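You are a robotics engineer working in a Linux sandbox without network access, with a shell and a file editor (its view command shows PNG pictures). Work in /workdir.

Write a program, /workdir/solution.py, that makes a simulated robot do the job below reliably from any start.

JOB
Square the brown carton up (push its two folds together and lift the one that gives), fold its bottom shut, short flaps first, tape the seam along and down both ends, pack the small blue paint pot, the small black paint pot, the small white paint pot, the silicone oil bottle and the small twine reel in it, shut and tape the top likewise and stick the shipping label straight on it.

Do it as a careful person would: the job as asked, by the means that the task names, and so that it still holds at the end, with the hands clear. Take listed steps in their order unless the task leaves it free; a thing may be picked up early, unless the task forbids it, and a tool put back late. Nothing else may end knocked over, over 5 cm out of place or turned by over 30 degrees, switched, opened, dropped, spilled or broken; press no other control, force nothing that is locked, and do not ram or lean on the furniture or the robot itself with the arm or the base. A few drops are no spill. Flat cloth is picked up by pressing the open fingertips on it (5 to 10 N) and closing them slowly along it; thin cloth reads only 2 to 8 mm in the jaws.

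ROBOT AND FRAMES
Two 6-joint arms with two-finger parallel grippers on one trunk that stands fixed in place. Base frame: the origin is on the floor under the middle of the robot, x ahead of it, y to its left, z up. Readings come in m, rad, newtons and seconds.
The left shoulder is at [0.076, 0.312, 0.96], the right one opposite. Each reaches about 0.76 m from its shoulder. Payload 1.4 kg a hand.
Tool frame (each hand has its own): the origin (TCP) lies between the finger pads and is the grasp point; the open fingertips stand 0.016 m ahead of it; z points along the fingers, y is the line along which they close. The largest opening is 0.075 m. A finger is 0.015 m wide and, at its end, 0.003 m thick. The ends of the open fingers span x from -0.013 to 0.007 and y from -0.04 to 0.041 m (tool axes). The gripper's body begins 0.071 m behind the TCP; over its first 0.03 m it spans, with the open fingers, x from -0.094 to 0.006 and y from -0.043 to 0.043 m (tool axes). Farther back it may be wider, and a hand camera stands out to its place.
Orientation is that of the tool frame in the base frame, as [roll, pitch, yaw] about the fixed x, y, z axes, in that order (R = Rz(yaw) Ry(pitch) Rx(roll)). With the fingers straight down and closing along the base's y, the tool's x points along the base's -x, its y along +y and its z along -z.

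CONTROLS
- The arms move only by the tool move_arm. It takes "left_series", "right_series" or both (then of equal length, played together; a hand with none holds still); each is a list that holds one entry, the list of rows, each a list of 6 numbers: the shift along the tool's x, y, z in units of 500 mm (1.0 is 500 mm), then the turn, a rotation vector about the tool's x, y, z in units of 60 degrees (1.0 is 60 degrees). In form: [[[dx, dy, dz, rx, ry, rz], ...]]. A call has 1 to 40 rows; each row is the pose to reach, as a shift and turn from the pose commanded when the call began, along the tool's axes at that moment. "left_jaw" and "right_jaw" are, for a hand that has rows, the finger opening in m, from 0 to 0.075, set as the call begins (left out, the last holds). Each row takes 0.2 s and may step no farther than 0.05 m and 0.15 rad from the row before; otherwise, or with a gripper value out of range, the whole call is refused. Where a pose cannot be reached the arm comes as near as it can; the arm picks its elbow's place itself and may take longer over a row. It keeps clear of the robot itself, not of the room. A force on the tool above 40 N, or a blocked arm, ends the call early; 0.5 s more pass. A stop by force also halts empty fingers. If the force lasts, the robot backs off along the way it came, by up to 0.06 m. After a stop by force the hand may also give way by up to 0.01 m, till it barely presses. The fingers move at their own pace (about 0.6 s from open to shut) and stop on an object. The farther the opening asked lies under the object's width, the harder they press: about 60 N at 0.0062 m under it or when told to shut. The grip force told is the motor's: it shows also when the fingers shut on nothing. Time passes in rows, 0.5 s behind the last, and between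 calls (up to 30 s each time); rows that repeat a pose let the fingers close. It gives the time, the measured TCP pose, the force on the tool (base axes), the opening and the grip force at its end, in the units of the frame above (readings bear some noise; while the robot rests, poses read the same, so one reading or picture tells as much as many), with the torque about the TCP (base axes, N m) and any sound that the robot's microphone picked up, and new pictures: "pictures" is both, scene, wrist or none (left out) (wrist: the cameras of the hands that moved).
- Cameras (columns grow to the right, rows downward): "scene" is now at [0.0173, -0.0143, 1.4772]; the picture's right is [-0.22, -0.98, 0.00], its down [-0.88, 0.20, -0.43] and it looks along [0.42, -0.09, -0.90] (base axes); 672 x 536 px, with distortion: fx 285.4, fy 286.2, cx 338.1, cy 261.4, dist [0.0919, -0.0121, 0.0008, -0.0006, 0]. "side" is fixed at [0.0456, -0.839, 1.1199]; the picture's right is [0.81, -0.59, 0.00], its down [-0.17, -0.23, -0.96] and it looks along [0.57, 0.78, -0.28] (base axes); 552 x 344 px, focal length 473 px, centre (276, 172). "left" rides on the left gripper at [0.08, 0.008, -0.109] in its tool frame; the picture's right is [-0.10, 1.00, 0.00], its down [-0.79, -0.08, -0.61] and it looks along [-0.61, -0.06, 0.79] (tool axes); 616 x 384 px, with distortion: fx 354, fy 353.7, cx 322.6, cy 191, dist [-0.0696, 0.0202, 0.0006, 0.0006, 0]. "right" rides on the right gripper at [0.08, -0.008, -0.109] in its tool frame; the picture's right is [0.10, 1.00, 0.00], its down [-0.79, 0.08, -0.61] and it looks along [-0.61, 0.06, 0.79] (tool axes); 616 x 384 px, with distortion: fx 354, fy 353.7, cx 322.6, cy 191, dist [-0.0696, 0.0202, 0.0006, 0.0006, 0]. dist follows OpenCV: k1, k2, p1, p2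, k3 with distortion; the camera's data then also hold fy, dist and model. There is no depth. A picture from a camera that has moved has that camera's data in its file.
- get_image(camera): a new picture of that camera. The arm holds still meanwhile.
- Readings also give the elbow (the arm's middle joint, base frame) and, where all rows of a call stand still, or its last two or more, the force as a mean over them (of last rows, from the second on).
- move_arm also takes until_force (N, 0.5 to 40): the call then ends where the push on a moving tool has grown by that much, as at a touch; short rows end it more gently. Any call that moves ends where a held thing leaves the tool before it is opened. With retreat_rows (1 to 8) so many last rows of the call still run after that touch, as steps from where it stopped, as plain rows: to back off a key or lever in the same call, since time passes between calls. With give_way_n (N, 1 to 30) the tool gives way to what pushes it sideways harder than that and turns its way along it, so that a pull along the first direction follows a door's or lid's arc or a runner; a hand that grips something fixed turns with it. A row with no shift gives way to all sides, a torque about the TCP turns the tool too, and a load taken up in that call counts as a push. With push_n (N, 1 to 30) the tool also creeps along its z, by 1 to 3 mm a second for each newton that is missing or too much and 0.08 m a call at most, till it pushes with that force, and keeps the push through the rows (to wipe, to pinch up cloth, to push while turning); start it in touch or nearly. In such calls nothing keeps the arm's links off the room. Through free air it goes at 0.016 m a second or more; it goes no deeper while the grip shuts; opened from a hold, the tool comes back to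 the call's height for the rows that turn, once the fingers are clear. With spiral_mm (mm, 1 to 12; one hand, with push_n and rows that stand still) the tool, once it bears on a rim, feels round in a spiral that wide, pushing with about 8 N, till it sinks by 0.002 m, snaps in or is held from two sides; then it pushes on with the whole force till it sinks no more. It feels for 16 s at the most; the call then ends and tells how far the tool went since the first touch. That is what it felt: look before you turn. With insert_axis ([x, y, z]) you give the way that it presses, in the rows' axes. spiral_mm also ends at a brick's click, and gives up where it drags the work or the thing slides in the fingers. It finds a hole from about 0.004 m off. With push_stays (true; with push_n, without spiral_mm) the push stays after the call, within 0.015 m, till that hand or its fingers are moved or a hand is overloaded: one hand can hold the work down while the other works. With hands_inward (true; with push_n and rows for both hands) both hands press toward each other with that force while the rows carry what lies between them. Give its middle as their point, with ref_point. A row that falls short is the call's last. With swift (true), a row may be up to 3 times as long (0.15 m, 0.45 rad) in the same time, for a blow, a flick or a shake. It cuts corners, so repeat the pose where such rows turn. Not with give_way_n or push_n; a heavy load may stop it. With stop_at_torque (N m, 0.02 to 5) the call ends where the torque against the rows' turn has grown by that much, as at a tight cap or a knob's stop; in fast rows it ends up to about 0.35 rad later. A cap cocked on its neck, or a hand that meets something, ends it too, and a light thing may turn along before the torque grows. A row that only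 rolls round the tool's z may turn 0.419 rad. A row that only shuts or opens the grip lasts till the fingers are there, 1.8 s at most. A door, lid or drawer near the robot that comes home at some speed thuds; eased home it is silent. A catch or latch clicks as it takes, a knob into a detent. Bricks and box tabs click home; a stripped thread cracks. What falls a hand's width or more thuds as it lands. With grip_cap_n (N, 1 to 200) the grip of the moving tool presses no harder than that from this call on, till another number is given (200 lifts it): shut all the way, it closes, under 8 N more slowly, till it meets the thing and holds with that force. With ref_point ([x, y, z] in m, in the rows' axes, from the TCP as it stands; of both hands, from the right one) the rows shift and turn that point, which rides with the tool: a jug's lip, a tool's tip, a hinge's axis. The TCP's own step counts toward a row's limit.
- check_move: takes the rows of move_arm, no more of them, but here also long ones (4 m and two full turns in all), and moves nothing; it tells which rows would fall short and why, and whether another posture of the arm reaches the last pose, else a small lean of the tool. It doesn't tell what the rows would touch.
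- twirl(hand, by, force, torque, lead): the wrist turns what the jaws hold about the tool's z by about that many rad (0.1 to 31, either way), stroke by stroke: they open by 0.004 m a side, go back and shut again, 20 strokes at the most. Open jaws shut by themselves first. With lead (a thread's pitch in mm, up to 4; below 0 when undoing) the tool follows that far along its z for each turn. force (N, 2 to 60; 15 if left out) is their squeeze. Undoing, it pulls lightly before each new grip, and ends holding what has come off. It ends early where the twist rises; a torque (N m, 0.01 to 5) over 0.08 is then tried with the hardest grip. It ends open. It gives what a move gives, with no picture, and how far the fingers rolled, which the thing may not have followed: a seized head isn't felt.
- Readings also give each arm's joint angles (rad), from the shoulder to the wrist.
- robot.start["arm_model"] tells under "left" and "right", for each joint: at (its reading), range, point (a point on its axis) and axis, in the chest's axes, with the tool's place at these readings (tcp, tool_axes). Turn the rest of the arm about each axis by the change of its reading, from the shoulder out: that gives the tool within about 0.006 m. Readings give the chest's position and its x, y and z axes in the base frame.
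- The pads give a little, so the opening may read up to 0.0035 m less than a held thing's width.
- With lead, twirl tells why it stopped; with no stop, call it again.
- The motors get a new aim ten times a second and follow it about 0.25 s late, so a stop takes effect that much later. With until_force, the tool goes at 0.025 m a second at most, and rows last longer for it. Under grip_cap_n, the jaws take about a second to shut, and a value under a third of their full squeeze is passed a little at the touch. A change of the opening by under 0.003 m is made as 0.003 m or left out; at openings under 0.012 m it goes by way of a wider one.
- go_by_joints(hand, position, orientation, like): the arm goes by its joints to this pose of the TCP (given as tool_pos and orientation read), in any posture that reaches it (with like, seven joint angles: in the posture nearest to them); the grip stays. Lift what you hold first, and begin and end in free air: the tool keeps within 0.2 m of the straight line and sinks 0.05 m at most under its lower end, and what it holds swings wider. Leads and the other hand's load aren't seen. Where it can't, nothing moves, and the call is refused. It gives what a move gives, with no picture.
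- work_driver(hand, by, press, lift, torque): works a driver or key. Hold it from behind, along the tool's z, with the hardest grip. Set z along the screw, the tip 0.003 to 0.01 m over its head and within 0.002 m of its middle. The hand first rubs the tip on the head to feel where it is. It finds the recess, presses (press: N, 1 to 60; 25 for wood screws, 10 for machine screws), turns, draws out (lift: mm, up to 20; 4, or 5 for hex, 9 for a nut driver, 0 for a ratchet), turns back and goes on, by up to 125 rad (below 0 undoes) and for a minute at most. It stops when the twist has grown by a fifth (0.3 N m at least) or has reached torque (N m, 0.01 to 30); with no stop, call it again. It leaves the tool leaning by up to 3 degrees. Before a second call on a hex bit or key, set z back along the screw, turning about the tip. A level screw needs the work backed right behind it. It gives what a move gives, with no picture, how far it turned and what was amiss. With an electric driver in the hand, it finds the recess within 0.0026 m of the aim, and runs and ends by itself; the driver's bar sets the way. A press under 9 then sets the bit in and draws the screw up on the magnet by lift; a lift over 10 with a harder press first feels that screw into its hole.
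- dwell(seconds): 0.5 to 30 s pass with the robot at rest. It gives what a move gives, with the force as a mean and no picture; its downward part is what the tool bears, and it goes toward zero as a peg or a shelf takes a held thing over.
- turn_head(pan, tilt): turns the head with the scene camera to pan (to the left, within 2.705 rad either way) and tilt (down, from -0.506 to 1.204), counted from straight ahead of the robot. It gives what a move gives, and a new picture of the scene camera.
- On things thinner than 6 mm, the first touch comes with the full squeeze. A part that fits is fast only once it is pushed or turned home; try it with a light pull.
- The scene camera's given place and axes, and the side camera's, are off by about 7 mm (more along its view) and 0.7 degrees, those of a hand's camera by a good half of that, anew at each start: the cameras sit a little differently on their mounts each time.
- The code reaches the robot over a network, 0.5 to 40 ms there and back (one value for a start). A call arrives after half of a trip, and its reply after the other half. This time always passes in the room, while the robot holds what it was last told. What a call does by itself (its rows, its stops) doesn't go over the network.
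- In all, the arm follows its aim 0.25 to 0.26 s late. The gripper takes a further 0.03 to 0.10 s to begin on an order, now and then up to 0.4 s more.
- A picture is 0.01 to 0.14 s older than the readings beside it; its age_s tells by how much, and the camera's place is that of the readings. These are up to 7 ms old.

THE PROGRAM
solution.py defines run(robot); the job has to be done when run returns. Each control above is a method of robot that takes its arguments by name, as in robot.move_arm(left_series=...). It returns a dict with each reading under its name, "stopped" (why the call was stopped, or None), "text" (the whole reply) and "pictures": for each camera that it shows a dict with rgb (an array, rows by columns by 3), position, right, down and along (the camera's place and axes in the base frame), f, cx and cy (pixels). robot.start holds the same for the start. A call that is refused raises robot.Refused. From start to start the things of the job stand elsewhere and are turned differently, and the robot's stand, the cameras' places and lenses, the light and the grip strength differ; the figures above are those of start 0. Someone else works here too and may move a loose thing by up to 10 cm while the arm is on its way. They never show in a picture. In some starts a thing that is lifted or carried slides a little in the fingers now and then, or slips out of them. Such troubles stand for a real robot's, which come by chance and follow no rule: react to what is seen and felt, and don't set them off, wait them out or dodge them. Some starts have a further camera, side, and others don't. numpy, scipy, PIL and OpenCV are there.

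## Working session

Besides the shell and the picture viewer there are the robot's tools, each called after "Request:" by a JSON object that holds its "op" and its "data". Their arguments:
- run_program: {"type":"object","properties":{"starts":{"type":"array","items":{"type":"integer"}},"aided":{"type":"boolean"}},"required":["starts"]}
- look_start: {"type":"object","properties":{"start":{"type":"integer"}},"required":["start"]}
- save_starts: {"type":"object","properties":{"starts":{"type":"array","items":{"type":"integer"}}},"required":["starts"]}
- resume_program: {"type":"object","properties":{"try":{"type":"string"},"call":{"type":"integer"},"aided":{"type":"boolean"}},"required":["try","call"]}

Start 0 reads:
time: 0.0
left_tool_pos: [0.2536, 0.47, 0.9786]
left_orientation: [3.14, -0.011, -3.138]
left_ft_force: [-0.7, -0.5, 0.5]
left_wrist_torque: [-0.02, 0.01, 0.0]
left_opening: 0.0752
left_finger_force: 0.1
left_joint angles: [-0.618, 0.082, 0.0, 1.749, 1.319, 1.578, -0.614]
left_elbow: [0.0939, 0.3241, 1.2231]
right_tool_pos: [0.312, -0.1141, 0.981]
right_orientation: [3.131, -0.005, -3.138]
right_ft_force: [-1.4, -0.2, -0.6]
right_wrist_torque: [0.01, -0.03, 0.01]
right_opening: 0.0752
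right_finger_force: 0.1
right_joint angles: [0.557, 0.297, 0.0, 1.48, 1.363, 1.56, 0.552]
right_elbow: [0.1431, -0.2491, 1.2121]
chest position: [-0.0002, 0.0, 0.9599]
chest axes: [[1.0, 0.0, 0.0], [0.0, 1.0, 0.0], [0.0, 0.0, 1.0]]
head pan, tilt: [-0.222, 1.126]
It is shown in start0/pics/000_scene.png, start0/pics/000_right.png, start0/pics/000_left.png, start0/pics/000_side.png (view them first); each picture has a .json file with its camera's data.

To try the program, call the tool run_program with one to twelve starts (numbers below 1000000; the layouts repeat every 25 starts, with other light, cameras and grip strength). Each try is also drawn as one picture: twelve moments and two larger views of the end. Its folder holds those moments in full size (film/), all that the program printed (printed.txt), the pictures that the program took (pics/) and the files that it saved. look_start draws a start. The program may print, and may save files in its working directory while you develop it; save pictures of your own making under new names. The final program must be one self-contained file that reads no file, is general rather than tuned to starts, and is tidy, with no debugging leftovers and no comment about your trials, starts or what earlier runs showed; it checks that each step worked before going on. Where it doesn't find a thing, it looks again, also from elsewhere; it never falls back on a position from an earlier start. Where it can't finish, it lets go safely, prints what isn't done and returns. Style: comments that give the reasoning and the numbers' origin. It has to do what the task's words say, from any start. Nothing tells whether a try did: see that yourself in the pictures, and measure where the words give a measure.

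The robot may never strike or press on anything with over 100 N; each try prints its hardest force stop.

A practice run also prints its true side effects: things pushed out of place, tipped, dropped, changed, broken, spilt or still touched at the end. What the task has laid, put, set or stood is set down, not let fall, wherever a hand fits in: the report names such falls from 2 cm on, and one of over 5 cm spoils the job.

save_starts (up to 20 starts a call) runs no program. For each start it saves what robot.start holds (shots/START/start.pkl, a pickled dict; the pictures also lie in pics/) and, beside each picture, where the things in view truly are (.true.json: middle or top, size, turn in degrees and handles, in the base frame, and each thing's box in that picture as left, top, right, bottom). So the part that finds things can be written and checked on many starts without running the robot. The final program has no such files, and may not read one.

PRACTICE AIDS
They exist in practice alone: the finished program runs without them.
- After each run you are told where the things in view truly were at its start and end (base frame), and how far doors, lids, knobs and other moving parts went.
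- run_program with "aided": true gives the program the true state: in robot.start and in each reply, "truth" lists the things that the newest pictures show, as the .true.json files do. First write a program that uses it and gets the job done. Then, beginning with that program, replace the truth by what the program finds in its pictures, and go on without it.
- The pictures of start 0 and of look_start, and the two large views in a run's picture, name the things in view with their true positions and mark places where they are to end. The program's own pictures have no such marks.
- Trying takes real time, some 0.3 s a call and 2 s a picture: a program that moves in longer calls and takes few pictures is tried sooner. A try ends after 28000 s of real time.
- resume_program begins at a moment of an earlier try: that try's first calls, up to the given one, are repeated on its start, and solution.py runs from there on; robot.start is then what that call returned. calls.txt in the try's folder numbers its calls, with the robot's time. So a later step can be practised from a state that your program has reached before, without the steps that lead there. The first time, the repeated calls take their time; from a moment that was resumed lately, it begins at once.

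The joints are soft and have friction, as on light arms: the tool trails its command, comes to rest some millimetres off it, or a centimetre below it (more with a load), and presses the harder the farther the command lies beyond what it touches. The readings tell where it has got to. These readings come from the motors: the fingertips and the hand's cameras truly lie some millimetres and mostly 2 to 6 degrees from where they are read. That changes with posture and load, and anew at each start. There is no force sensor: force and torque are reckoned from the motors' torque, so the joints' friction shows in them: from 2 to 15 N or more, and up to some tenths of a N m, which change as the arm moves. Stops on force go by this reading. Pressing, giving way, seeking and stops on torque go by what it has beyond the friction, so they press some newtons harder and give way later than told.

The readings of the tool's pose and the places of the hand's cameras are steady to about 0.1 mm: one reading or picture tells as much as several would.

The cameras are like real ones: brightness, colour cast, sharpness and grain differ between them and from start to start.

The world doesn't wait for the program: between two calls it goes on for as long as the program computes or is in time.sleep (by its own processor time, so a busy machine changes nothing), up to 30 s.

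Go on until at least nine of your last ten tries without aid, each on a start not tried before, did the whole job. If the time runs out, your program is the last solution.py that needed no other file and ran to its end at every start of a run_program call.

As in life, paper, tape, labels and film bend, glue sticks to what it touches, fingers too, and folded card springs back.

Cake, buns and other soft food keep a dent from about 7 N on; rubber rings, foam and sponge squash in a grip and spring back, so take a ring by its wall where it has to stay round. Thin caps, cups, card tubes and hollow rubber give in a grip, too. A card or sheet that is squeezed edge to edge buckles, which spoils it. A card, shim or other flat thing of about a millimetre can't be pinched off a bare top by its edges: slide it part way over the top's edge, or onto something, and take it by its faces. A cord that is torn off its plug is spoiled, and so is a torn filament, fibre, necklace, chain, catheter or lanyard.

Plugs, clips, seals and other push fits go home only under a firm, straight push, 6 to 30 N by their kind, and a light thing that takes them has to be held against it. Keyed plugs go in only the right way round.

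```bash
cd /workdir; ls -laR . | head -50; nproc; free -g; python3 -c "import cv2, numpy, scipy; print(cv2.__version__, numpy.__version__, scipy.__version__)"
```

```text
.:
total 16
drwxr-xr-x  4 agent agent 4096 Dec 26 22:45 .
drwxr-xr-x 22 root  root  4096 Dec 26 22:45 ..
drwxr-xr-x  2 agent agent 4096 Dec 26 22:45 pics
drwxr-xr-x  3 agent agent 4096 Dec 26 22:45 start0

./pics:
total 8
drwxr-xr-x 2 agent agent 4096 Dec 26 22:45 .
drwxr-xr-x 4 agent agent 4096 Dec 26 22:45 ..

./start0:
total 12
drwxr-xr-x 3 agent agent 4096 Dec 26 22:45 .
drwxr-xr-x 4 agent agent 4096 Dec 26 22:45 ..
drwxr-xr-x 2 agent agent 4096 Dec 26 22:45 pics

./start0/pics:
total 1432
drwxr-xr-x 2 agent agent   4096 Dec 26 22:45 .
drwxr-xr-x 3 agent agent   4096 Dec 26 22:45 ..
-rw-r--r-- 1 agent agent    277 Jan  1  1970 000_left.json
-rw-r--r-- 1 agent agent 287122 Jan  1  1970 000_left.png
-rw-r--r-- 1 agent agent    273 Jan  1  1970 000_right.json
-rw-r--r-- 1 agent agent 313815 Jan  1  1970 000_right.png
-rw-r--r-- 1 agent agent    278 Jan  1  1970 000_scene.json
-rw-r--r-- 1 agent agent 553730 Jan  1  1970 000_scene.png
-rw-r--r-- 1 agent agent    196 Jan  1  1970 000_side.json
-rw-r--r-- 1 agent agent 275201 Jan  1  1970 000_side.png
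2
               total        used        free      shared  buff/cache   available
Mem:               3           0           3           0           0           3
Swap:              0           0           0
4.12.0 2.3.5 1.16.1
```

View /workdir/start0/pics/000_scene.png

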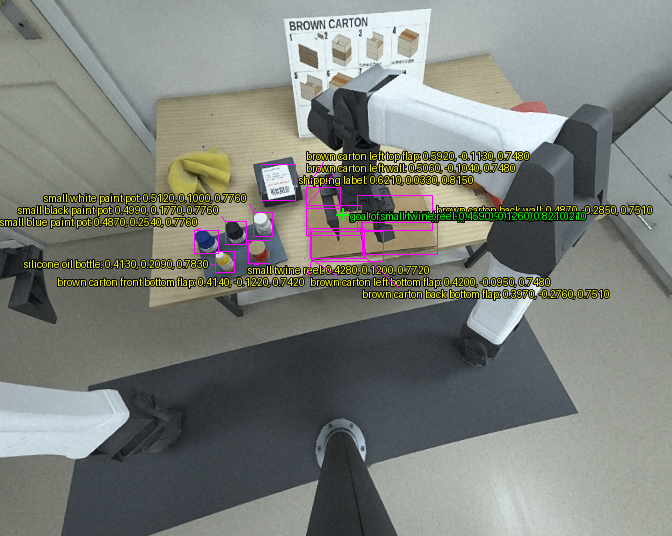

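View /workdir/start0/pics/000_right.png

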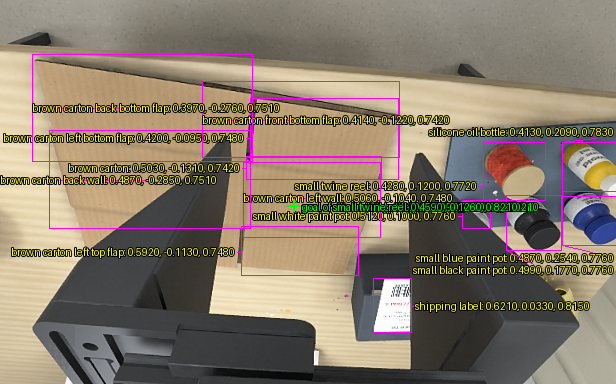

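View /workdir/start0/pics/000_left.png

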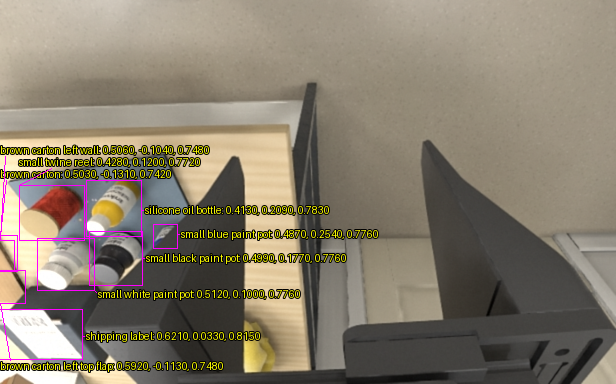

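View /workdir/start0/pics/000_side.png

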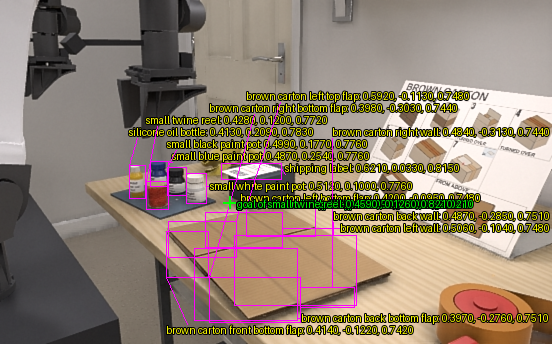

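Request:
{"op": "save_starts", "data": {"starts": [0,1,2,3,4,5,6,7,8,9,10,11,12,13,14,15,16,17,18,19]}}

```text
shots/0: start.pkl, pics/000_scene.true.json, pics/000_right.true.json, pics/000_left.true.json, pics/000_side.true.json
shots/1: start.pkl, pics/000_scene.true.json, pics/000_right.true.json, pics/000_left.true.json, pics/000_side.true.json
shots/2: start.pkl, pics/000_scene.true.json, pics/000_right.true.json, pics/000_left.true.json, pics/000_side.true.json
shots/3: start.pkl, pics/000_scene.true.json, pics/000_right.true.json, pics/000_left.true.json, pics/000_side.true.json
shots/4: start.pkl, pics/000_scene.true.json, pics/000_right.true.json, pics/000_left.true.json, pics/000_side.true.json
shots/5: start.pkl, pics/000_scene.true.json, pics/000_right.true.json, pics/000_left.true.json, pics/000_side.true.json
shots/6: start.pkl, pics/000_scene.true.json, pics/000_right.true.json, pics/000_left.true.json, pics/000_side.true.json
shots/7: start.pkl, pics/000_scene.true.json, pics/000_right.true.json, pics/000_left.true.json, pics/000_side.true.json
shots/8: start.pkl, pics/000_scene.true.json, pics/000_right.true.json, pics/000_left.true.json, pics/000_side.true.json
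shots/9: start.pkl, pics/000_scene.true.json, pics/000_right.true.json, pics/000_left.true.json, pics/000_side.true.json
shots/10: start.pkl, pics/000_scene.true.json, pics/000_right.true.json, pics/000_left.true.json, pics/000_side.true.json
shots/11: start.pkl, pics/000_scene.true.json, pics/000_right.true.json, pics/000_left.true.json, pics/000_side.true.json
shots/12: start.pkl, pics/000_scene.true.json, pics/000_right.true.json, pics/000_left.true.json, pics/000_side.true.json
shots/13: start.pkl, pics/000_scene.true.json, pics/000_right.true.json, pics/000_left.true.json, pics/000_side.true.json
shots/14: start.pkl, pics/000_scene.true.json, pics/000_right.true.json, pics/000_left.true.json, pics/000_side.true.json
shots/15: start.pkl, pics/000_scene.true.json, pics/000_right.true.json, pics/000_left.true.json, pics/000_side.true.json
shots/16: start.pkl, pics/000_scene.true.json, pics/000_right.true.json, pics/000_left.true.json, pics/000_side.true.json
shots/17: start.pkl, pics/000_scene.true.json, pics/000_right.true.json, pics/000_left.true.json, pics/000_side.true.json
shots/18: start.pkl, pics/000_scene.true.json, pics/000_right.true.json, pics/000_left.true.json, pics/000_side.true.json
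shots/19: start.pkl, pics/000_scene.true.json, pics/000_right.true.json, pics/000_left.true.json, pics/000_side.true.json
```

```bash
cd /workdir; cat start0/pics/*.json; ls -R shots | head -40
```

```text
{"position": [0.1749, 0.4774, 1.089], "right": [0.0946, 0.9955, -0.0002], "down": [0.7936, -0.0753, 0.6037], "along": [0.6009, -0.0573, -0.7973], "f": 354.0, "cx": 322.6, "cy": 191.0, "fy": 353.7, "dist": [-0.0696, 0.0202, 0.0006, 0.0006, 0], "model": "radial", "age_s": 0.048}{"position": [0.2322, -0.1231, 1.0903], "right": [-0.102, 0.9948, 0.0099], "down": [0.7896, 0.075, 0.6091], "along": [0.6052, 0.07, -0.7931], "f": 354.0, "cx": 322.6, "cy": 191.0, "fy": 353.7, "dist": [-0.0696, 0.0202, 0.0006, 0.0006, 0], "model": "radial", "age_s": 0.029}{"position": [0.0173, -0.0143, 1.4772], "right": [-0.2201, -0.9755, 0.0], "down": [-0.8802, 0.1986, -0.431], "along": [0.4204, -0.0949, -0.9024], "f": 285.4, "cx": 338.1, "cy": 261.4, "fy": 286.2, "dist": [0.0919, -0.0121, 0.0008, -0.0006, 0], "model": "radial", "age_s": 0.046}{"position": [0.0456, -0.839, 1.1199], "right": [0.8079, -0.5894, 0.0], "down": [-0.1656, -0.227, -0.9597], "along": [0.5656, 0.7753, -0.281], "f": 472.6, "cx": 276.0, "cy": 172.0, "age_s": 0.046}shots:
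0
1
10
11
12
13
14
15
16
17
18
19
2
3
4
5
6
7
8
9

shots/0:
pics
start.pkl

shots/0/pics:
000_left.json
000_left.png
000_left.true.json
000_right.json
000_right.png
000_right.true.json
000_scene.json
000_scene.png
000_scene.true.json
000_side.json
000_side.png
000_side.true.json
```

```bash
cd /workdir; python3 -c "
import json,pickle
for c in ['scene','right','side']:
    d=json.load(open(f'shots/0/pics/000_{c}.true.json'))
    print(c, type(d))
    if isinstance(d,dict):
        for k,v in d.items(): print(k,v)
    else:
        for v in d: print(v)
s=pickle.load(open('shots/0/start.pkl','rb'))
for k,v in s.items():
    if k=='pictures': print(k,{c:list(p.keys()) for c,p in v.items()})
    else: print(k,v)
"
```

```text
scene <class 'dict'>
time_s 0.0
things [{'name': 'brown carton', 'centre': [0.503, -0.131, 0.742], 'size': [0.21, 0.101, 0.004], 'yaw': -96.0, 'tilt': 0, 'foot_top_z': [0.74, 0.743]}, {'name': 'small blue paint pot', 'centre': [0.487, 0.254, 0.776], 'size': [0.044, 0.044, 0.06], 'yaw': -89.0, 'tilt': 0, 'foot_top_z': [0.746, 0.806], 'box': [194, 230, 218, 253]}, {'name': 'brown carton inside', 'top': [0.459, -0.126, 0.821], 'size': [0.198, 0.143], 'yaw': -96.0}, {'name': 'small black paint pot', 'centre': [0.499, 0.177, 0.776], 'size': [0.044, 0.044, 0.06], 'yaw': -81.0, 'tilt': 0, 'foot_top_z': [0.746, 0.806], 'box': [225, 221, 246, 244]}, {'name': 'small white paint pot', 'centre': [0.512, 0.1, 0.776], 'size': [0.044, 0.044, 0.06], 'yaw': -73.0, 'tilt': 0, 'foot_top_z': [0.746, 0.806], 'box': [253, 212, 272, 236]}, {'name': 'silicone oil bottle', 'centre': [0.413, 0.209, 0.783], 'size': [0.032, 0.032, 0.074], 'yaw': -81.0, 'tilt': 0, 'foot_top_z': [0.746, 0.82], 'box': [215, 251, 234, 272]}, {'name': 'small twine reel', 'centre': [0.428, 0.12, 0.772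], 'size': [0.044, 0.044, 0.052], 'yaw': 99.0, 'tilt': 0, 'foot_top_z': [0.746, 0.798], 'box': [248, 240, 269, 263]}, {'name': 'shipping label', 'centre': [0.621, 0.033, 0.815], 'size': [0.076, 0.114, 0.0], 'yaw': -87.0, 'tilt': 0, 'foot_top_z': [0.814, 0.816], 'box': [261, 164, 295, 200]}, {'name': 'brown carton left bottom flap', 'centre': [0.42, -0.095, 0.748], 'handles': [[0.387, -0.116, 0.749]], 'moves': 'turns', 'axis': [-0.1, -0.99, 0.03], 'pivot': [0.46, -0.099, 0.748], 'now': 0.0, 'shut_open': [90.0, 0.0], 'box': [310, 228, 364, 258]}, {'name': 'brown carton front bottom flap', 'centre': [0.414, -0.122, 0.742], 'handles': [[0.386, -0.085, 0.742]], 'moves': 'turns', 'axis': [0.1, 0.99, 0.0], 'pivot': [0.453, -0.126, 0.742], 'now': 0.0, 'shut_open': [90.0, 0.0], 'box': [311, 231, 383, 261]}, {'name': 'brown carton back bottom flap', 'centre': [0.397, -0.276, 0.751], 'handles': [[0.363, -0.306, 0.751]], 'moves': 'turns', 'axis': [-0.1, -0.99, 0.0], 'pivot': [0.437, -0.28, 0.751], 'now': 0.0, 'shut_open': [90.0, 0.0], 'box': [362, 222, 437, 254]}, {'name': 'brown carton left wall', 'centre': [0.506, -0.104, 0.748], 'moves': 'turns', 'axis': [-0.99, 0.1, 0.0], 'pivot': [0.498, -0.181, 0.749], 'now': 2.0, 'shut_open': [90.0, 0.0], 'box': [306, 205, 361, 235]}, {'name': 'brown carton right bottom flap', 'centre': [0.398, -0.303, 0.744], 'handles': [[0.37, -0.276, 0.744]], 'moves': 'turns', 'axis': [0.1, 0.99, -0.03], 'pivot': [0.438, -0.308, 0.744], 'now': -0.0, 'shut_open': [90.0, 0.0]}, {'name': 'brown carton back wall', 'centre': [0.487, -0.285, 0.751], 'moves': 'turns', 'axis': [-0.99, 0.1, 0.0], 'pivot': [0.476, -0.389, 0.749], 'now': 178.0, 'shut_open': [90.0, 0.0], 'box': [357, 195, 432, 230]}, {'name': 'brown carton right wall', 'centre': [0.484, -0.313, 0.744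], 'moves': 'turns', 'axis': [-0.99, 0.1, 0.0], 'pivot': [0.492, -0.235, 0.743], 'now': 2.0, 'shut_open': [90.0, 0.0]}, {'name': 'brown carton left top flap', 'centre': [0.592, -0.113, 0.748], 'handles': [[0.623, -0.116, 0.748]], 'moves': 'turns', 'axis': [0.1, 0.99, -0.03], 'pivot': [0.553, -0.108, 0.748], 'now': 0.0, 'shut_open': [90.0, 0.0], 'box': [306, 187, 340, 208]}]
right <class 'dict'>
time_s 0.0
things [{'name': 'brown carton', 'centre': [0.503, -0.131, 0.742], 'size': [0.21, 0.101, 0.004], 'yaw': -96.0, 'tilt': 0, 'foot_top_z': [0.74, 0.743], 'box': [246, 156, 381, 179]}, {'name': 'small blue paint pot', 'centre': [0.487, 0.254, 0.776], 'size': [0.044, 0.044, 0.06], 'yaw': -89.0, 'tilt': 0, 'foot_top_z': [0.746, 0.806], 'box': [562, 191, 623, 245]}, {'name': 'brown carton inside', 'top': [0.459, -0.126, 0.821], 'size': [0.198, 0.143], 'yaw': -96.0}, {'name': 'small black paint pot', 'centre': [0.499, 0.177, 0.776], 'size': [0.044, 0.044, 0.06], 'yaw': -81.0, 'tilt': 0, 'foot_top_z': [0.746, 0.806], 'box': [506, 195, 561, 250]}, {'name': 'small white paint pot', 'centre': [0.512, 0.1, 0.776], 'size': [0.044, 0.044, 0.06], 'yaw': -73.0, 'tilt': 0, 'foot_top_z': [0.746, 0.806], 'box': [462, 200, 490, 228]}, {'name': 'silicone oil bottle', 'centre': [0.413, 0.209, 0.783], 'size': [0.032, 0.032, 0.074], 'yaw': -81.0, 'tilt': 0, 'foot_top_z': [0.746, 0.82], 'box': [562, 142, 628, 196]}, {'name': 'small twine reel', 'centre': [0.428, 0.12, 0.772], 'size': [0.044, 0.044, 0.052], 'yaw': 99.0, 'tilt': 0, 'foot_top_z': [0.746, 0.798], 'box': [483, 142, 545, 200]}, {'name': 'shipping label', 'centre': [0.621, 0.033, 0.815], 'size': [0.076, 0.114, 0.0], 'yaw': -87.0, 'tilt': 0, 'foot_top_z': [0.814, 0.816], 'box': [373, 278, 411, 332]}, {'name': 'brown carton left bottom flap',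 'centre': [0.42, -0.095, 0.748], 'handles': [[0.387, -0.116, 0.749]], 'moves': 'turns', 'axis': [-0.1, -0.99, 0.03], 'pivot': [0.46, -0.099, 0.748], 'now': 0.0, 'shut_open': [90.0, 0.0], 'box': [250, 98, 398, 179]}, {'name': 'brown carton front bottom flap', 'centre': [0.414, -0.122, 0.742], 'handles': [[0.386, -0.085, 0.742]], 'moves': 'turns', 'axis': [0.1, 0.99, 0.0], 'pivot': [0.453, -0.126, 0.742], 'now': 0.0, 'shut_open': [90.0, 0.0], 'box': [202, 81, 399, 157]}, {'name': 'brown carton back bottom flap', 'centre': [0.397, -0.276, 0.751], 'handles': [[0.363, -0.306, 0.751]], 'moves': 'turns', 'axis': [-0.1, -0.99, 0.0], 'pivot': [0.437, -0.28, 0.751], 'now': 0.0, 'shut_open': [90.0, 0.0], 'box': [32, 54, 252, 161]}, {'name': 'brown carton left wall', 'centre': [0.506, -0.104, 0.748], 'moves': 'turns', 'axis': [-0.99, 0.1, 0.0], 'pivot': [0.498, -0.181, 0.749], 'now': 2.0, 'shut_open': [90.0, 0.0], 'box': [243, 162, 380, 237]}, {'name': 'brown carton right bottom flap', 'centre': [0.398, -0.303, 0.744], 'handles': [[0.37, -0.276, 0.744]], 'moves': 'turns', 'axis': [0.1, 0.99, -0.03], 'pivot': [0.438, -0.308, 0.744], 'now': -0.0, 'shut_open': [90.0, 0.0]}, {'name': 'brown carton back wall', 'centre': [0.487, -0.285, 0.751], 'moves': 'turns', 'axis': [-0.99, 0.1, 0.0], 'pivot': [0.476, -0.389, 0.749], 'now': 178.0, 'shut_open': [90.0, 0.0], 'box': [49, 130, 250, 228]}, {'name': 'brown carton right wall', 'centre': [0.484, -0.313, 0.744], 'moves': 'turns', 'axis': [-0.99, 0.1, 0.0], 'pivot': [0.492, -0.235, 0.743], 'now': 2.0, 'shut_open': [90.0, 0.0]}, {'name': 'brown carton left top flap', 'centre': [0.592, -0.113, 0.748], 'handles': [[0.623, -0.116, 0.748]], 'moves': 'turns', 'axis': [0.1, 0.99, -0.03], 'pivot': [0.553, -0.108, 0.748], 'now': 0.0, 'shut_open': [90.0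, 0.0], 'box': [241, 226, 358, 275]}]
side <class 'dict'>
time_s 0.0
things [{'name': 'brown carton', 'centre': [0.503, -0.131, 0.742], 'size': [0.21, 0.101, 0.004], 'yaw': -96.0, 'tilt': 0, 'foot_top_z': [0.74, 0.743]}, {'name': 'small blue paint pot', 'centre': [0.487, 0.254, 0.776], 'size': [0.044, 0.044, 0.06], 'yaw': -89.0, 'tilt': 0, 'foot_top_z': [0.746, 0.806], 'box': [150, 161, 168, 186]}, {'name': 'brown carton inside', 'top': [0.459, -0.126, 0.821], 'size': [0.198, 0.143], 'yaw': -96.0}, {'name': 'small black paint pot', 'centre': [0.499, 0.177, 0.776], 'size': [0.044, 0.044, 0.06], 'yaw': -81.0, 'tilt': 0, 'foot_top_z': [0.746, 0.806], 'box': [167, 167, 186, 195]}, {'name': 'small white paint pot', 'centre': [0.512, 0.1, 0.776], 'size': [0.044, 0.044, 0.06], 'yaw': -73.0, 'tilt': 0, 'foot_top_z': [0.746, 0.806], 'box': [186, 173, 206, 203]}, {'name': 'silicone oil bottle', 'centre': [0.413, 0.209, 0.783], 'size': [0.032, 0.032, 0.074], 'yaw': -81.0, 'tilt': 0, 'foot_top_z': [0.746, 0.82], 'box': [129, 165, 145, 198]}, {'name': 'small twine reel', 'centre': [0.428, 0.12, 0.772], 'size': [0.044, 0.044, 0.052], 'yaw': 99.0, 'tilt': 0, 'foot_top_z': [0.746, 0.798], 'box': [146, 181, 168, 209]}, {'name': 'shipping label', 'centre': [0.621, 0.033, 0.815], 'size': [0.076, 0.114, 0.0], 'yaw': -87.0, 'tilt': 0, 'foot_top_z': [0.814, 0.816], 'box': [221, 163, 281, 179]}, {'name': 'brown carton left bottom flap', 'centre': [0.42, -0.095, 0.748], 'handles': [[0.387, -0.116, 0.749]], 'moves': 'turns', 'axis': [-0.1, -0.99, 0.03], 'pivot': [0.46, -0.099, 0.748], 'now': 0.0, 'shut_open': [90.0, 0.0], 'box': [168, 221, 236, 257]}, {'name': 'brown carton front bottom flap', 'centre': [0.414, -0.122, 0.742], 'handles': [[0.386, -0.085, 0.742]], 'moves': 'turns', 'axis': [0.1,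 0.99, 0.0], 'pivot': [0.453, -0.126, 0.742], 'now': 0.0, 'shut_open': [90.0, 0.0], 'box': [166, 231, 208, 277]}, {'name': 'brown carton back bottom flap', 'centre': [0.397, -0.276, 0.751], 'handles': [[0.363, -0.306, 0.751]], 'moves': 'turns', 'axis': [-0.1, -0.99, 0.0], 'pivot': [0.437, -0.28, 0.751], 'now': 0.0, 'shut_open': [90.0, 0.0], 'box': [194, 248, 297, 320]}, {'name': 'brown carton left wall', 'centre': [0.506, -0.104, 0.748], 'moves': 'turns', 'axis': [-0.99, 0.1, 0.0], 'pivot': [0.498, -0.181, 0.749], 'now': 2.0, 'shut_open': [90.0, 0.0], 'box': [205, 212, 282, 247]}, {'name': 'brown carton right bottom flap', 'centre': [0.398, -0.303, 0.744], 'handles': [[0.37, -0.276, 0.744]], 'moves': 'turns', 'axis': [0.1, 0.99, -0.03], 'pivot': [0.438, -0.308, 0.744], 'now': -0.0, 'shut_open': [90.0, 0.0], 'box': [209, 277, 300, 322]}, {'name': 'brown carton back wall', 'centre': [0.487, -0.285, 0.751], 'moves': 'turns', 'axis': [-0.99, 0.1, 0.0], 'pivot': [0.476, -0.389, 0.749], 'now': 178.0, 'shut_open': [90.0, 0.0], 'box': [234, 235, 356, 305]}, {'name': 'brown carton right wall', 'centre': [0.484, -0.313, 0.744], 'moves': 'turns', 'axis': [-0.99, 0.1, 0.0], 'pivot': [0.492, -0.235, 0.743], 'now': 2.0, 'shut_open': [90.0, 0.0], 'box': [300, 287, 354, 307]}, {'name': 'brown carton left top flap', 'centre': [0.592, -0.113, 0.748], 'handles': [[0.623, -0.116, 0.748]], 'moves': 'turns', 'axis': [0.1, 0.99, -0.03], 'pivot': [0.553, -0.108, 0.748], 'now': 0.0, 'shut_open': [90.0, 0.0], 'box': [246, 206, 315, 236]}]
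stopped None
text time: 0.0
left_tool_pos: [0.2536, 0.47, 0.9786]
left_orientation: [3.14, -0.011, -3.138]
left_ft_force: [-0.7, -0.5, 0.5]
left_wrist_torque: [-0.02, 0.01, 0.0]
left_opening: 0.0752
left_finger_force: 0.1
left_joint angles: [-0.618, 0.082, 0.0, 1.749, 1.319, 1.578, -0.614]
left_elbow: [0.0939, 0.3241, 1.2231]
right_tool_pos: [0.312, -0.1141, 0.981]
right_orientation: [3.131, -0.005, -3.138]
right_ft_force: [-1.4, -0.2, -0.6]
right_wrist_torque: [0.01, -0.03, 0.01]
right_opening: 0.0752
right_finger_force: 0.1
right_joint angles: [0.557, 0.297, 0.0, 1.48, 1.363, 1.56, 0.552]
right_elbow: [0.1431, -0.2491, 1.2121]
chest position: [-0.0002, 0.0, 0.9599]
chest axes: [[1.0, 0.0, 0.0], [0.0, 1.0, 0.0], [0.0, 0.0, 1.0]]
head pan, tilt: [-0.222, 1.126]
time 0.0
left_tool_pos [0.2536, 0.47, 0.9786]
left_orientation [3.14, -0.011, -3.138]
left_ft_force [-0.7, -0.5, 0.5]
left_wrist_torque [-0.02, 0.01, 0.0]
left_opening 0.0752
left_finger_force 0.1
left_joint angles [-0.618, 0.082, 0.0, 1.749, 1.319, 1.578, -0.614]
left_elbow [0.0939, 0.3241, 1.2231]
right_tool_pos [0.312, -0.1141, 0.981]
right_orientation [3.131, -0.005, -3.138]
right_ft_force [-1.4, -0.2, -0.6]
right_wrist_torque [0.01, -0.03, 0.01]
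right_opening 0.0752
right_finger_force 0.1
right_joint angles [0.557, 0.297, 0.0, 1.48, 1.363, 1.56, 0.552]
right_elbow [0.1431, -0.2491, 1.2121]
chest position [-0.0002, 0.0, 0.9599]
chest axes [[1.0, 0.0, 0.0], [0.0, 1.0, 0.0], [0.0, 0.0, 1.0]]
head pan, tilt [-0.222, 1.126]
pictures {'scene': ['position', 'right', 'down', 'along', 'f', 'cx', 'cy', 'fy', 'dist', 'model', 'age_s', 'rgb'], 'right': ['position', 'right', 'down', 'along', 'f', 'cx', 'cy', 'fy', 'dist', 'model', 'age_s', 'rgb'], 'left': ['position', 'right', 'down', 'along', 'f', 'cx', 'cy', 'fy', 'dist', 'model', 'age_s', 'rgb'], 'side': ['position', 'right', 'down', 'along', 'f', 'cx', 'cy', 'age_s', 'rgb']}
arm_model {'left': {'at': [-0.61715, 0.08151, 0.0, 1.74795, 1.31947, 1.57795, -0.61453], 'range': [[-2.58309, 3.01942], [-1.53589, 2.05949], [0.0, 0.0], [0.03491, 3.05433], [-1.53589, 1.53589], [0.03491, 3.10669], [-2.05949, 2.05949]], 'point': [[0.06, 0.3, -0.0409], [0.0763, 0.3116, 0.0], [0.0763, 0.3116, 0.0], [0.0939, 0.324, 0.2631], [0.2995, 0.47, 0.2584], [0.3313, 0.4925, 0.1841], [0.2987, 0.4697, 0.1491]], 'axis': [[0.0, 0.0, -1.0], [-0.5788, 0.8155, 0.0], [0.0, 0.0, 0.0], [-0.5788, 0.8155, 0.0], [-0.5788, 0.8155, 0.0], [0.8155, 0.5787, -0.0075], [0.0103, -0.0015, 0.9999]], 'slides': [False, False, False, False, False, False, False], 'tcp': [0.2534, 0.4698, 0.0186], 'tool_axes': [[-0.9999, -0.0027, 0.0103], [-0.0026, 1.0, 0.0015], [-0.0103, 0.0015, -0.9999]]}, 'right': {'at': [0.55659, 0.29671, 0.0, 1.48004, 1.36345, 1.55998, 0.5524], 'range': [[-2.58309, 3.01942], [-1.53589, 2.05949], [0.0, 0.0], [0.03491, 3.05433], [-1.53589, 1.53589], [0.03491, 3.10669], [-2.05949, 2.05949]], 'point': [[0.06, -0.3, -0.0409], [0.077, -0.2894, 0.0], [0.077, -0.2894, 0.0], [0.1425, -0.2486, 0.2525], [0.3566, -0.1155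, 0.2611], [0.3902, -0.0946, 0.1871], [0.3565, -0.1151, 0.1518]], 'axis': [[0.0, 0.0, 1.0], [-0.5282, 0.8491, 0.0], [0.0, 0.0, 0.0], [-0.5282, 0.8491, 0.0], [-0.5282, 0.8491, 0.0], [-0.8491, -0.5282, -0.0014], [-0.0045, 0.01, -0.9999]], 'slides': [False, False, False, False, False, False, False], 'tcp': [0.3119, -0.114, 0.021], 'tool_axes': [[-1.0, -0.0042, 0.0045], [-0.0041, 0.9999, 0.01], [-0.0045, 0.01, -0.9999]]}}
```

```bash
cd /workdir; mkdir -p v; python3 -c "
import cv2
for c in ['scene','side']:
    im=cv2.imread(f'shots/0/pics/000_{c}.png')
    cv2.imwrite(f'v/s0_{c}.png',cv2.resize(im,None,fx=2.2,fy=2.2,interpolation=cv2.INTER_CUBIC))
"
```

```text
(no output)
```

View /workdir/v/s0_side.png

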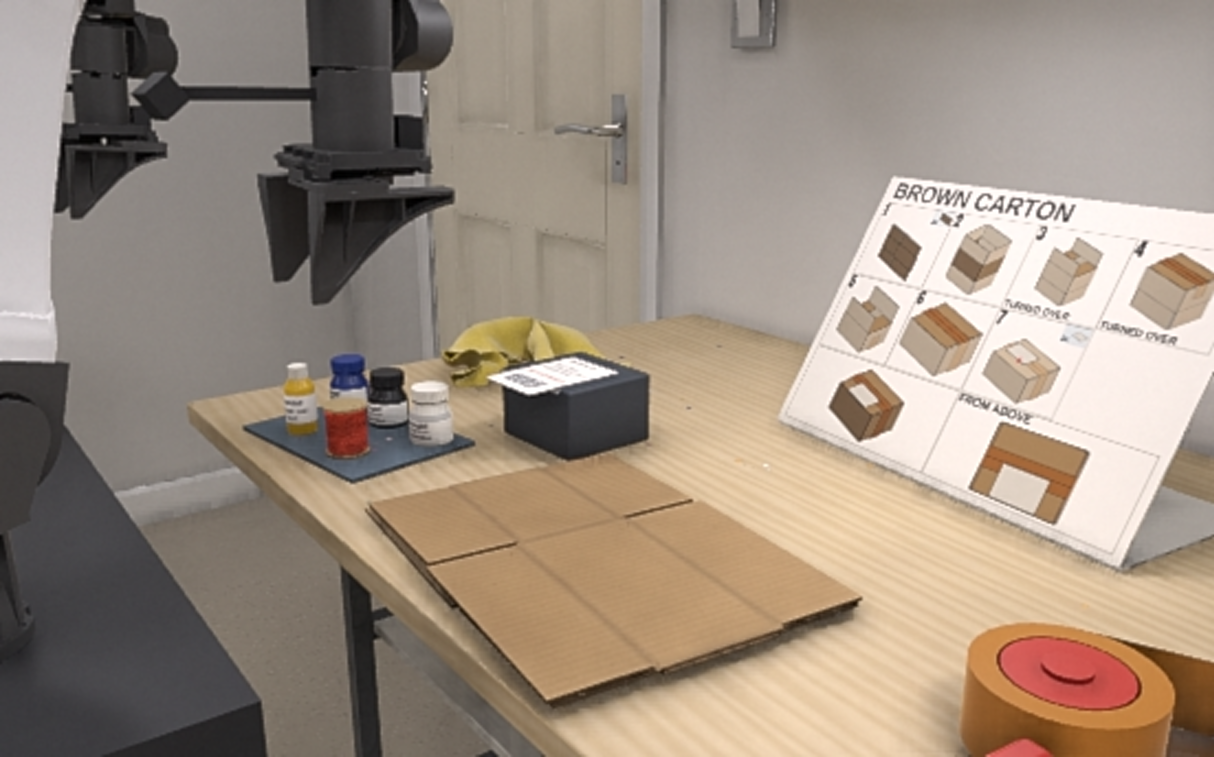

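```bash
cd /workdir; python3 -c "
import cv2,numpy as np
ims=[]
for s in range(12):
    im=cv2.imread(f'shots/{s}/pics/000_scene.png')[0:340,80:620].copy()
    cv2.putText(im,str(s),(5,25),0,0.8,(0,0,255),2)
    ims.append(im)
cv2.imwrite('v/m.png',np.vstack([np.hstack(ims[i*3:i*3+3]) for i in range(4)]))
"
cat > tr.py <<'E'
import json,glob,sys
def things(s):
    out={}
    for f in glob.glob(f'shots/{s}/pics/000_*.true.json'):
        for t in json.load(open(f))['things']: out.setdefault(t['name'],t)
    return out
if __name__=='__main__':
  for s in range(int(sys.argv[1]),int(sys.argv[2])):
    T=things(s)
    print('--',s)
    for n,t in T.items():
        if 'moves' in t: continue
        print('  ',n,t.get('centre',t.get('top')),t['size'],t['yaw'],t.get('foot_top_z'))
E
python3 tr.py 0 6
```

```text
-- 0
   brown carton [0.503, -0.131, 0.742] [0.21, 0.101, 0.004] -96.0 [0.74, 0.743]
   small blue paint pot [0.487, 0.254, 0.776] [0.044, 0.044, 0.06] -89.0 [0.746, 0.806]
   brown carton inside [0.459, -0.126, 0.821] [0.198, 0.143] -96.0 None
   small black paint pot [0.499, 0.177, 0.776] [0.044, 0.044, 0.06] -81.0 [0.746, 0.806]
   small white paint pot [0.512, 0.1, 0.776] [0.044, 0.044, 0.06] -73.0 [0.746, 0.806]
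   silicone oil bottle [0.413, 0.209, 0.783] [0.032, 0.032, 0.074] -81.0 [0.746, 0.82]
   small twine reel [0.428, 0.12, 0.772] [0.044, 0.044, 0.052] 99.0 [0.746, 0.798]
   shipping label [0.621, 0.033, 0.815] [0.076, 0.114, 0.0] -87.0 [0.814, 0.816]
-- 1
   brown carton [0.472, -0.127, 0.742] [0.21, 0.101, 0.004] -75.0 [0.74, 0.743]
   small blue paint pot [0.417, 0.078, 0.776] [0.044, 0.044, 0.06] 94.0 [0.746, 0.806]
   brown carton inside [0.429, -0.139, 0.821] [0.198, 0.143] -75.0 None
   small black paint pot [0.401, 0.154, 0.776] [0.044, 0.044, 0.06] 102.0 [0.746, 0.806]
   small white paint pot [0.385, 0.231, 0.776] [0.044, 0.044, 0.06] 110.0 [0.746, 0.806]
   silicone oil bottle [0.488, 0.127, 0.783] [0.032, 0.032, 0.074] 102.0 [0.746, 0.82]
   small twine reel [0.47, 0.215, 0.772] [0.044, 0.044, 0.052] -78.0 [0.746, 0.798]
   shipping label [0.646, 0.106, 0.815] [0.076, 0.114, 0.0] -100.0 [0.814, 0.816]
-- 2
   brown carton [0.496, -0.286, 0.742] [0.21, 0.101, 0.004] -90.0 [0.74, 0.743]
   small blue paint pot [0.5, 0.083, 0.776] [0.044, 0.044, 0.06] -101.0 [0.746, 0.806]
   brown carton inside [0.452, -0.286, 0.821] [0.198, 0.143] -90.0 None
   small black paint pot [0.496, 0.005, 0.776] [0.044, 0.044, 0.06] -93.0 [0.746, 0.806]
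   small white paint pot [0.492, -0.073, 0.776] [0.044, 0.044, 0.06] -85.0 [0.746, 0.806]
   silicone oil bottle [0.418, 0.054, 0.783] [0.032, 0.032, 0.074] -93.0 [0.746, 0.82]
   small twine reel [0.414, -0.036, 0.772] [0.044, 0.044, 0.052] 87.0 [0.746, 0.798]
   shipping label [0.636, -0.068, 0.815] [0.076, 0.114, 0.0] -88.0 [0.814, 0.816]
-- 3
   brown carton [0.37, -0.211, 0.742] [0.21, 0.101, 0.004] -87.0 [0.74, 0.743]
   small blue paint pot [0.431, 0.11, 0.776] [0.044, 0.044, 0.06] -114.0 [0.746, 0.806]
   brown carton inside [0.326, -0.213, 0.821] [0.198, 0.143] -87.0 None
   small black paint pot [0.41, 0.035, 0.776] [0.044, 0.044, 0.06] -106.0 [0.746, 0.806]
   small white paint pot [0.389, -0.04, 0.776] [0.044, 0.044, 0.06] -98.0 [0.746, 0.806]
   silicone oil bottle [0.345, 0.1, 0.783] [0.032, 0.032, 0.074] -106.0 [0.746, 0.82]
   small twine reel [0.321, 0.013, 0.772] [0.044, 0.044, 0.052] 74.0 [0.746, 0.798]
   shipping label [0.535, -0.023, 0.815] [0.076, 0.114, 0.0] -99.0 [0.814, 0.816]
-- 4
   brown carton [0.463, -0.193, 0.742] [0.21, 0.101, 0.004] -63.0 [0.74, 0.743]
   small blue paint pot [0.445, 0.183, 0.776] [0.044, 0.044, 0.06] -81.0 [0.746, 0.806]
   brown carton inside [0.423, -0.214, 0.821] [0.198, 0.143] -63.0 None
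   small black paint pot [0.468, 0.108, 0.776] [0.044, 0.044, 0.06] -73.0 [0.746, 0.806]
   small white paint pot [0.492, 0.034, 0.776] [0.044, 0.044, 0.06] -65.0 [0.746, 0.806]
   silicone oil bottle [0.379, 0.127, 0.783] [0.032, 0.032, 0.074] -73.0 [0.746, 0.82]
   small twine reel [0.405, 0.041, 0.772] [0.044, 0.044, 0.052] 107.0 [0.746, 0.798]
   shipping label [0.613, 0.08, 0.815] [0.076, 0.114, 0.0] -84.0 [0.814, 0.816]
-- 5
   brown carton [0.443, -0.266, 0.742] [0.21, 0.101, 0.004] -87.0 [0.74, 0.743]
   small blue paint pot [0.355, 0.064, 0.776] [0.044, 0.044, 0.06] 73.0 [0.746, 0.806]
   brown carton inside [0.398, -0.268, 0.821] [0.198, 0.143] -87.0 None
   small black paint pot [0.368, 0.141, 0.776] [0.044, 0.044, 0.06] 81.0 [0.746, 0.806]
   small white paint pot [0.381, 0.218, 0.776] [0.044, 0.044, 0.06] 89.0 [0.746, 0.806]
   silicone oil bottle [0.44, 0.084, 0.783] [0.032, 0.032, 0.074] 81.0 [0.746, 0.82]
   small twine reel [0.454, 0.173, 0.772] [0.044, 0.044, 0.052] -99.0 [0.746, 0.798]
   shipping label [0.616, 0.057, 0.815] [0.076, 0.114, 0.0] -97.0 [0.814, 0.816]
```

View /workdir/v/m.png

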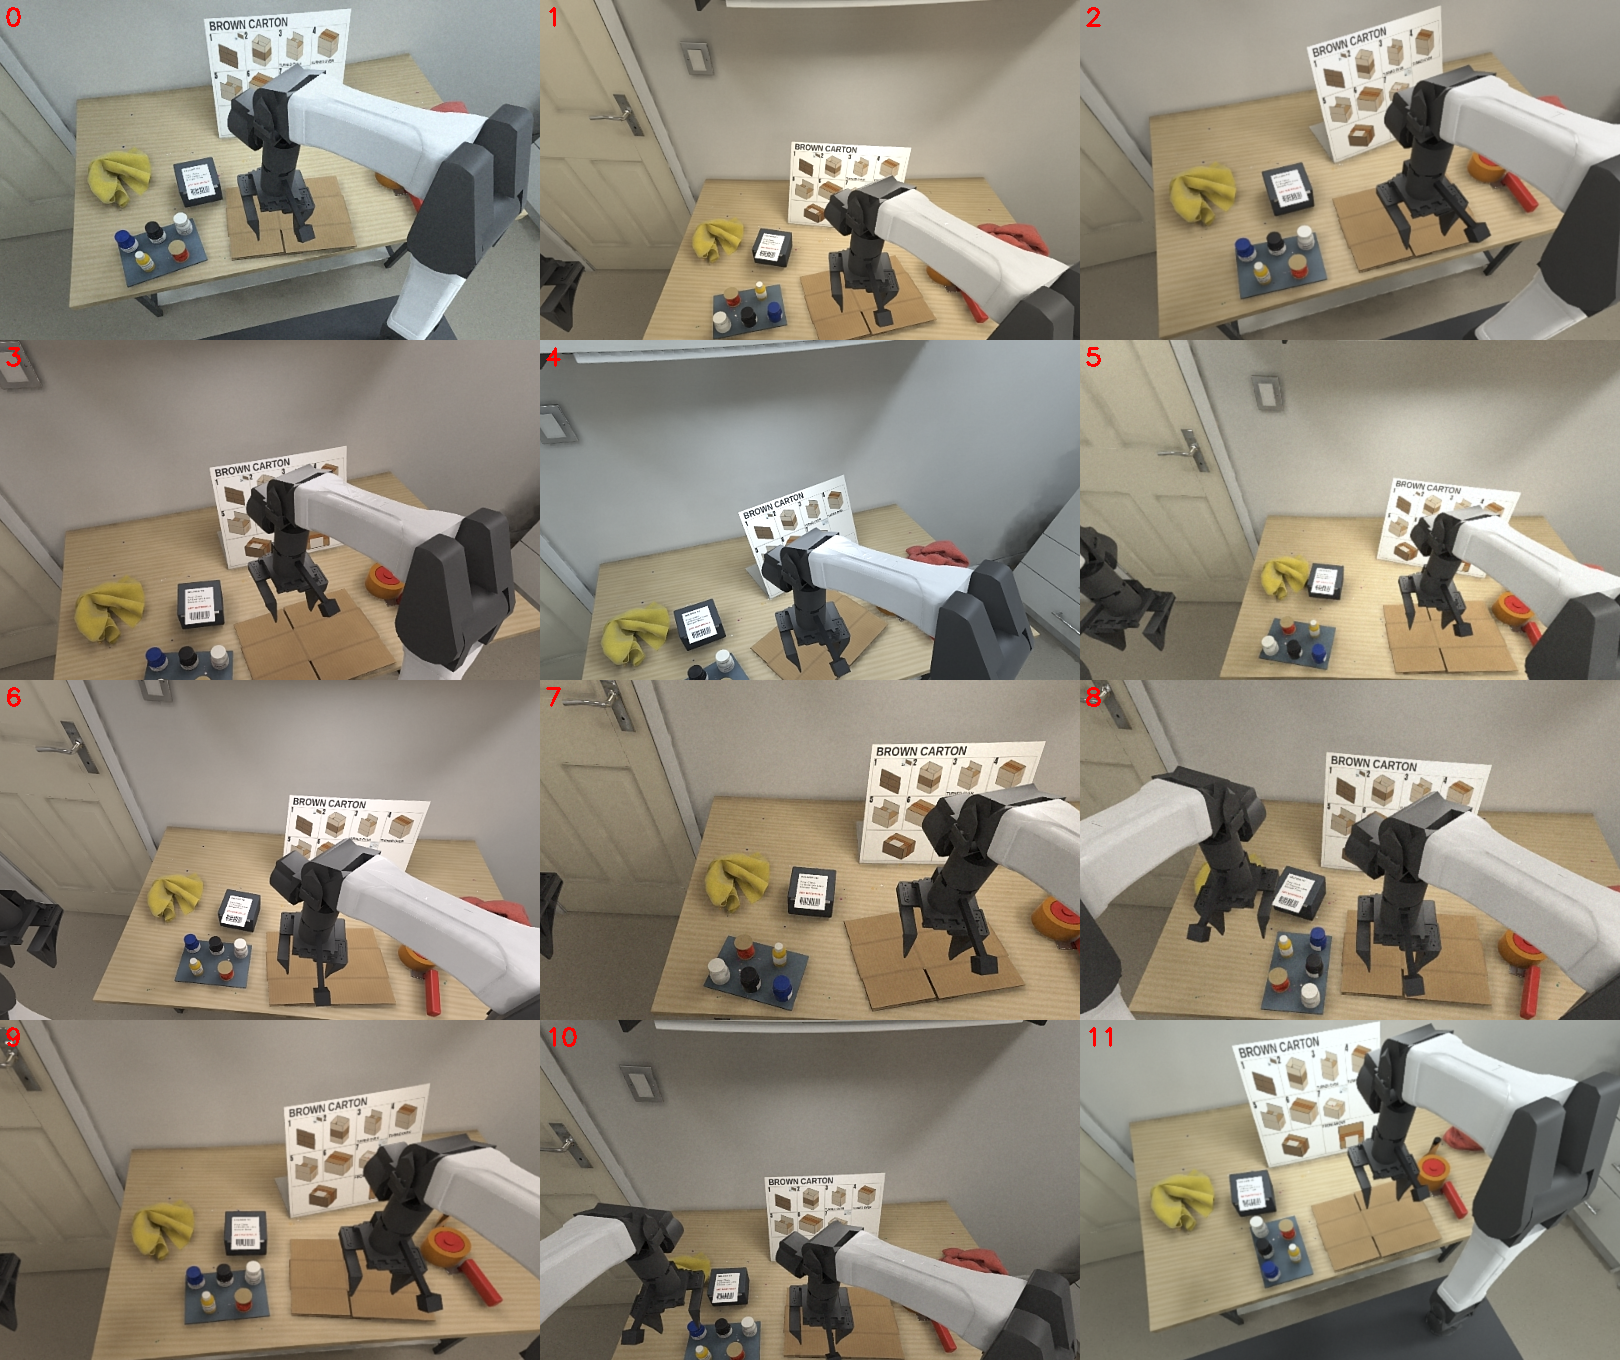

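Request:
{"op": "save_starts", "data": {"starts": [20,21,22,23,24]}}

```text
shots/20: start.pkl, pics/000_scene.true.json, pics/000_right.true.json, pics/000_left.true.json, pics/000_side.true.json
shots/21: start.pkl, pics/000_scene.true.json, pics/000_right.true.json, pics/000_left.true.json, pics/000_side.true.json
shots/22: start.pkl, pics/000_scene.true.json, pics/000_right.true.json, pics/000_left.true.json, pics/000_side.true.json
shots/23: start.pkl, pics/000_scene.true.json, pics/000_right.true.json, pics/000_left.true.json, pics/000_side.true.json
shots/24: start.pkl, pics/000_scene.true.json, pics/000_right.true.json, pics/000_left.true.json, pics/000_side.true.json
```

```bash
cd /workdir; python3 - <<'E'
from tr import things
import pickle
names=set()
for s in range(20):
    T=things(s); names|=set(T)
    st=pickle.load(open(f'shots/{s}/start.pkl','rb'))
    c=T['brown carton']; l=T['shipping label']
    g=[t for n,t in T.items() if 'tape' in n or 'gun' in n]
    print(s,c['centre'],c['yaw'],c['size'],'lab',l['centre'],l['yaw'],st['chest position'],st['head pan, tilt'],[(x['name'],x.get('centre'),x.get('yaw'),x.get('size')) for x in g])
print(names)
for s in (6,9):
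  for n,t in things(s).items():
    if 'tape' in n or 'gun' in n: print(t)
E
```

```text
0 [0.503, -0.131, 0.742] -96.0 [0.21, 0.101, 0.004] lab [0.621, 0.033, 0.815] -87.0 [-0.0002, 0.0, 0.9599] [-0.222, 1.126] []
1 [0.472, -0.127, 0.742] -75.0 [0.21, 0.101, 0.004] lab [0.646, 0.106, 0.815] -100.0 [0.0001, 0.0002, 0.9601] [0.017, 0.902] []
2 [0.496, -0.286, 0.742] -90.0 [0.21, 0.101, 0.004] lab [0.636, -0.068, 0.815] -88.0 [-0.0001, 0.0, 0.9601] [-0.29, 1.042] []
3 [0.37, -0.211, 0.742] -87.0 [0.21, 0.101, 0.004] lab [0.535, -0.023, 0.815] -99.0 [0.0, 0.0, 0.9599] [-0.3, 0.946] []
4 [0.463, -0.193, 0.742] -63.0 [0.21, 0.101, 0.004] lab [0.613, 0.08, 0.815] -84.0 [-0.0001, -0.0, 0.9599] [-0.326, 0.869] []
5 [0.443, -0.266, 0.742] -87.0 [0.21, 0.101, 0.004] lab [0.616, 0.057, 0.815] -97.0 [-0.0001, 0.0, 0.9599] [0.005, 0.932] []
6 [0.406, -0.089, 0.742] -84.0 [0.21, 0.101, 0.004] lab [0.549, 0.126, 0.815] -98.0 [0.0002, 0.0002, 0.96] [0.093, 1.023] []
7 [0.468, -0.215, 0.742] -77.0 [0.21, 0.101, 0.004] lab [0.608, 0.004, 0.815] -94.0 [-0.0002, -0.0001, 0.9601] [0.059, 0.998] []
8 [0.448, -0.087, 0.742] -90.0 [0.21, 0.101, 0.004] lab [0.569, 0.162, 0.815] -105.0 [-0.0, -0.0, 0.96] [0.075, 1.033] []
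9 [0.49, -0.247, 0.742] -97.0 [0.21, 0.101, 0.004] lab [0.604, -0.026, 0.815] -94.0 [0.0001, -0.0, 0.9599] [-0.099, 1.026] []
10 [0.441, -0.098, 0.742] -95.0 [0.21, 0.101, 0.004] lab [0.539, 0.19, 0.815] -90.0 [-0.0, 0.0001, 0.9601] [-0.084, 0.922] []
11 [0.435, -0.218, 0.742] -90.0 [0.21, 0.101, 0.004] lab [0.606, 0.055, 0.815] -96.0 [-0.0001, 0.0002, 0.9601] [-0.323, 1.201] []
12 [0.477, -0.166, 0.742] -103.0 [0.21, 0.101, 0.004] lab [0.612, 0.152, 0.815] -108.0 [0.0, 0.0001, 0.9599] [-0.099, 1.028] []
13 [0.408, -0.153, 0.742] -74.0 [0.21, 0.101, 0.004] lab [0.566, 0.128, 0.815] -100.0 [0.0001, 0.0001, 0.9599] [-0.143, 0.986] []
14 [0.512, -0.195, 0.742] -65.0 [0.21, 0.101, 0.004] lab [0.673, 0.076, 0.815] -106.0 [-0.0001, -0.0001, 0.9602] [-0.208, 0.913] []
15 [0.475, -0.122, 0.742] -90.0 [0.21, 0.101, 0.004] lab [0.589, 0.14, 0.815] -90.0 [0.0002, -0.0001, 0.9598] [-0.106, 0.932] []Traceback (most recent call last):
  File "<stdin>", line 7, in <module>
KeyError: 'brown carton'
```

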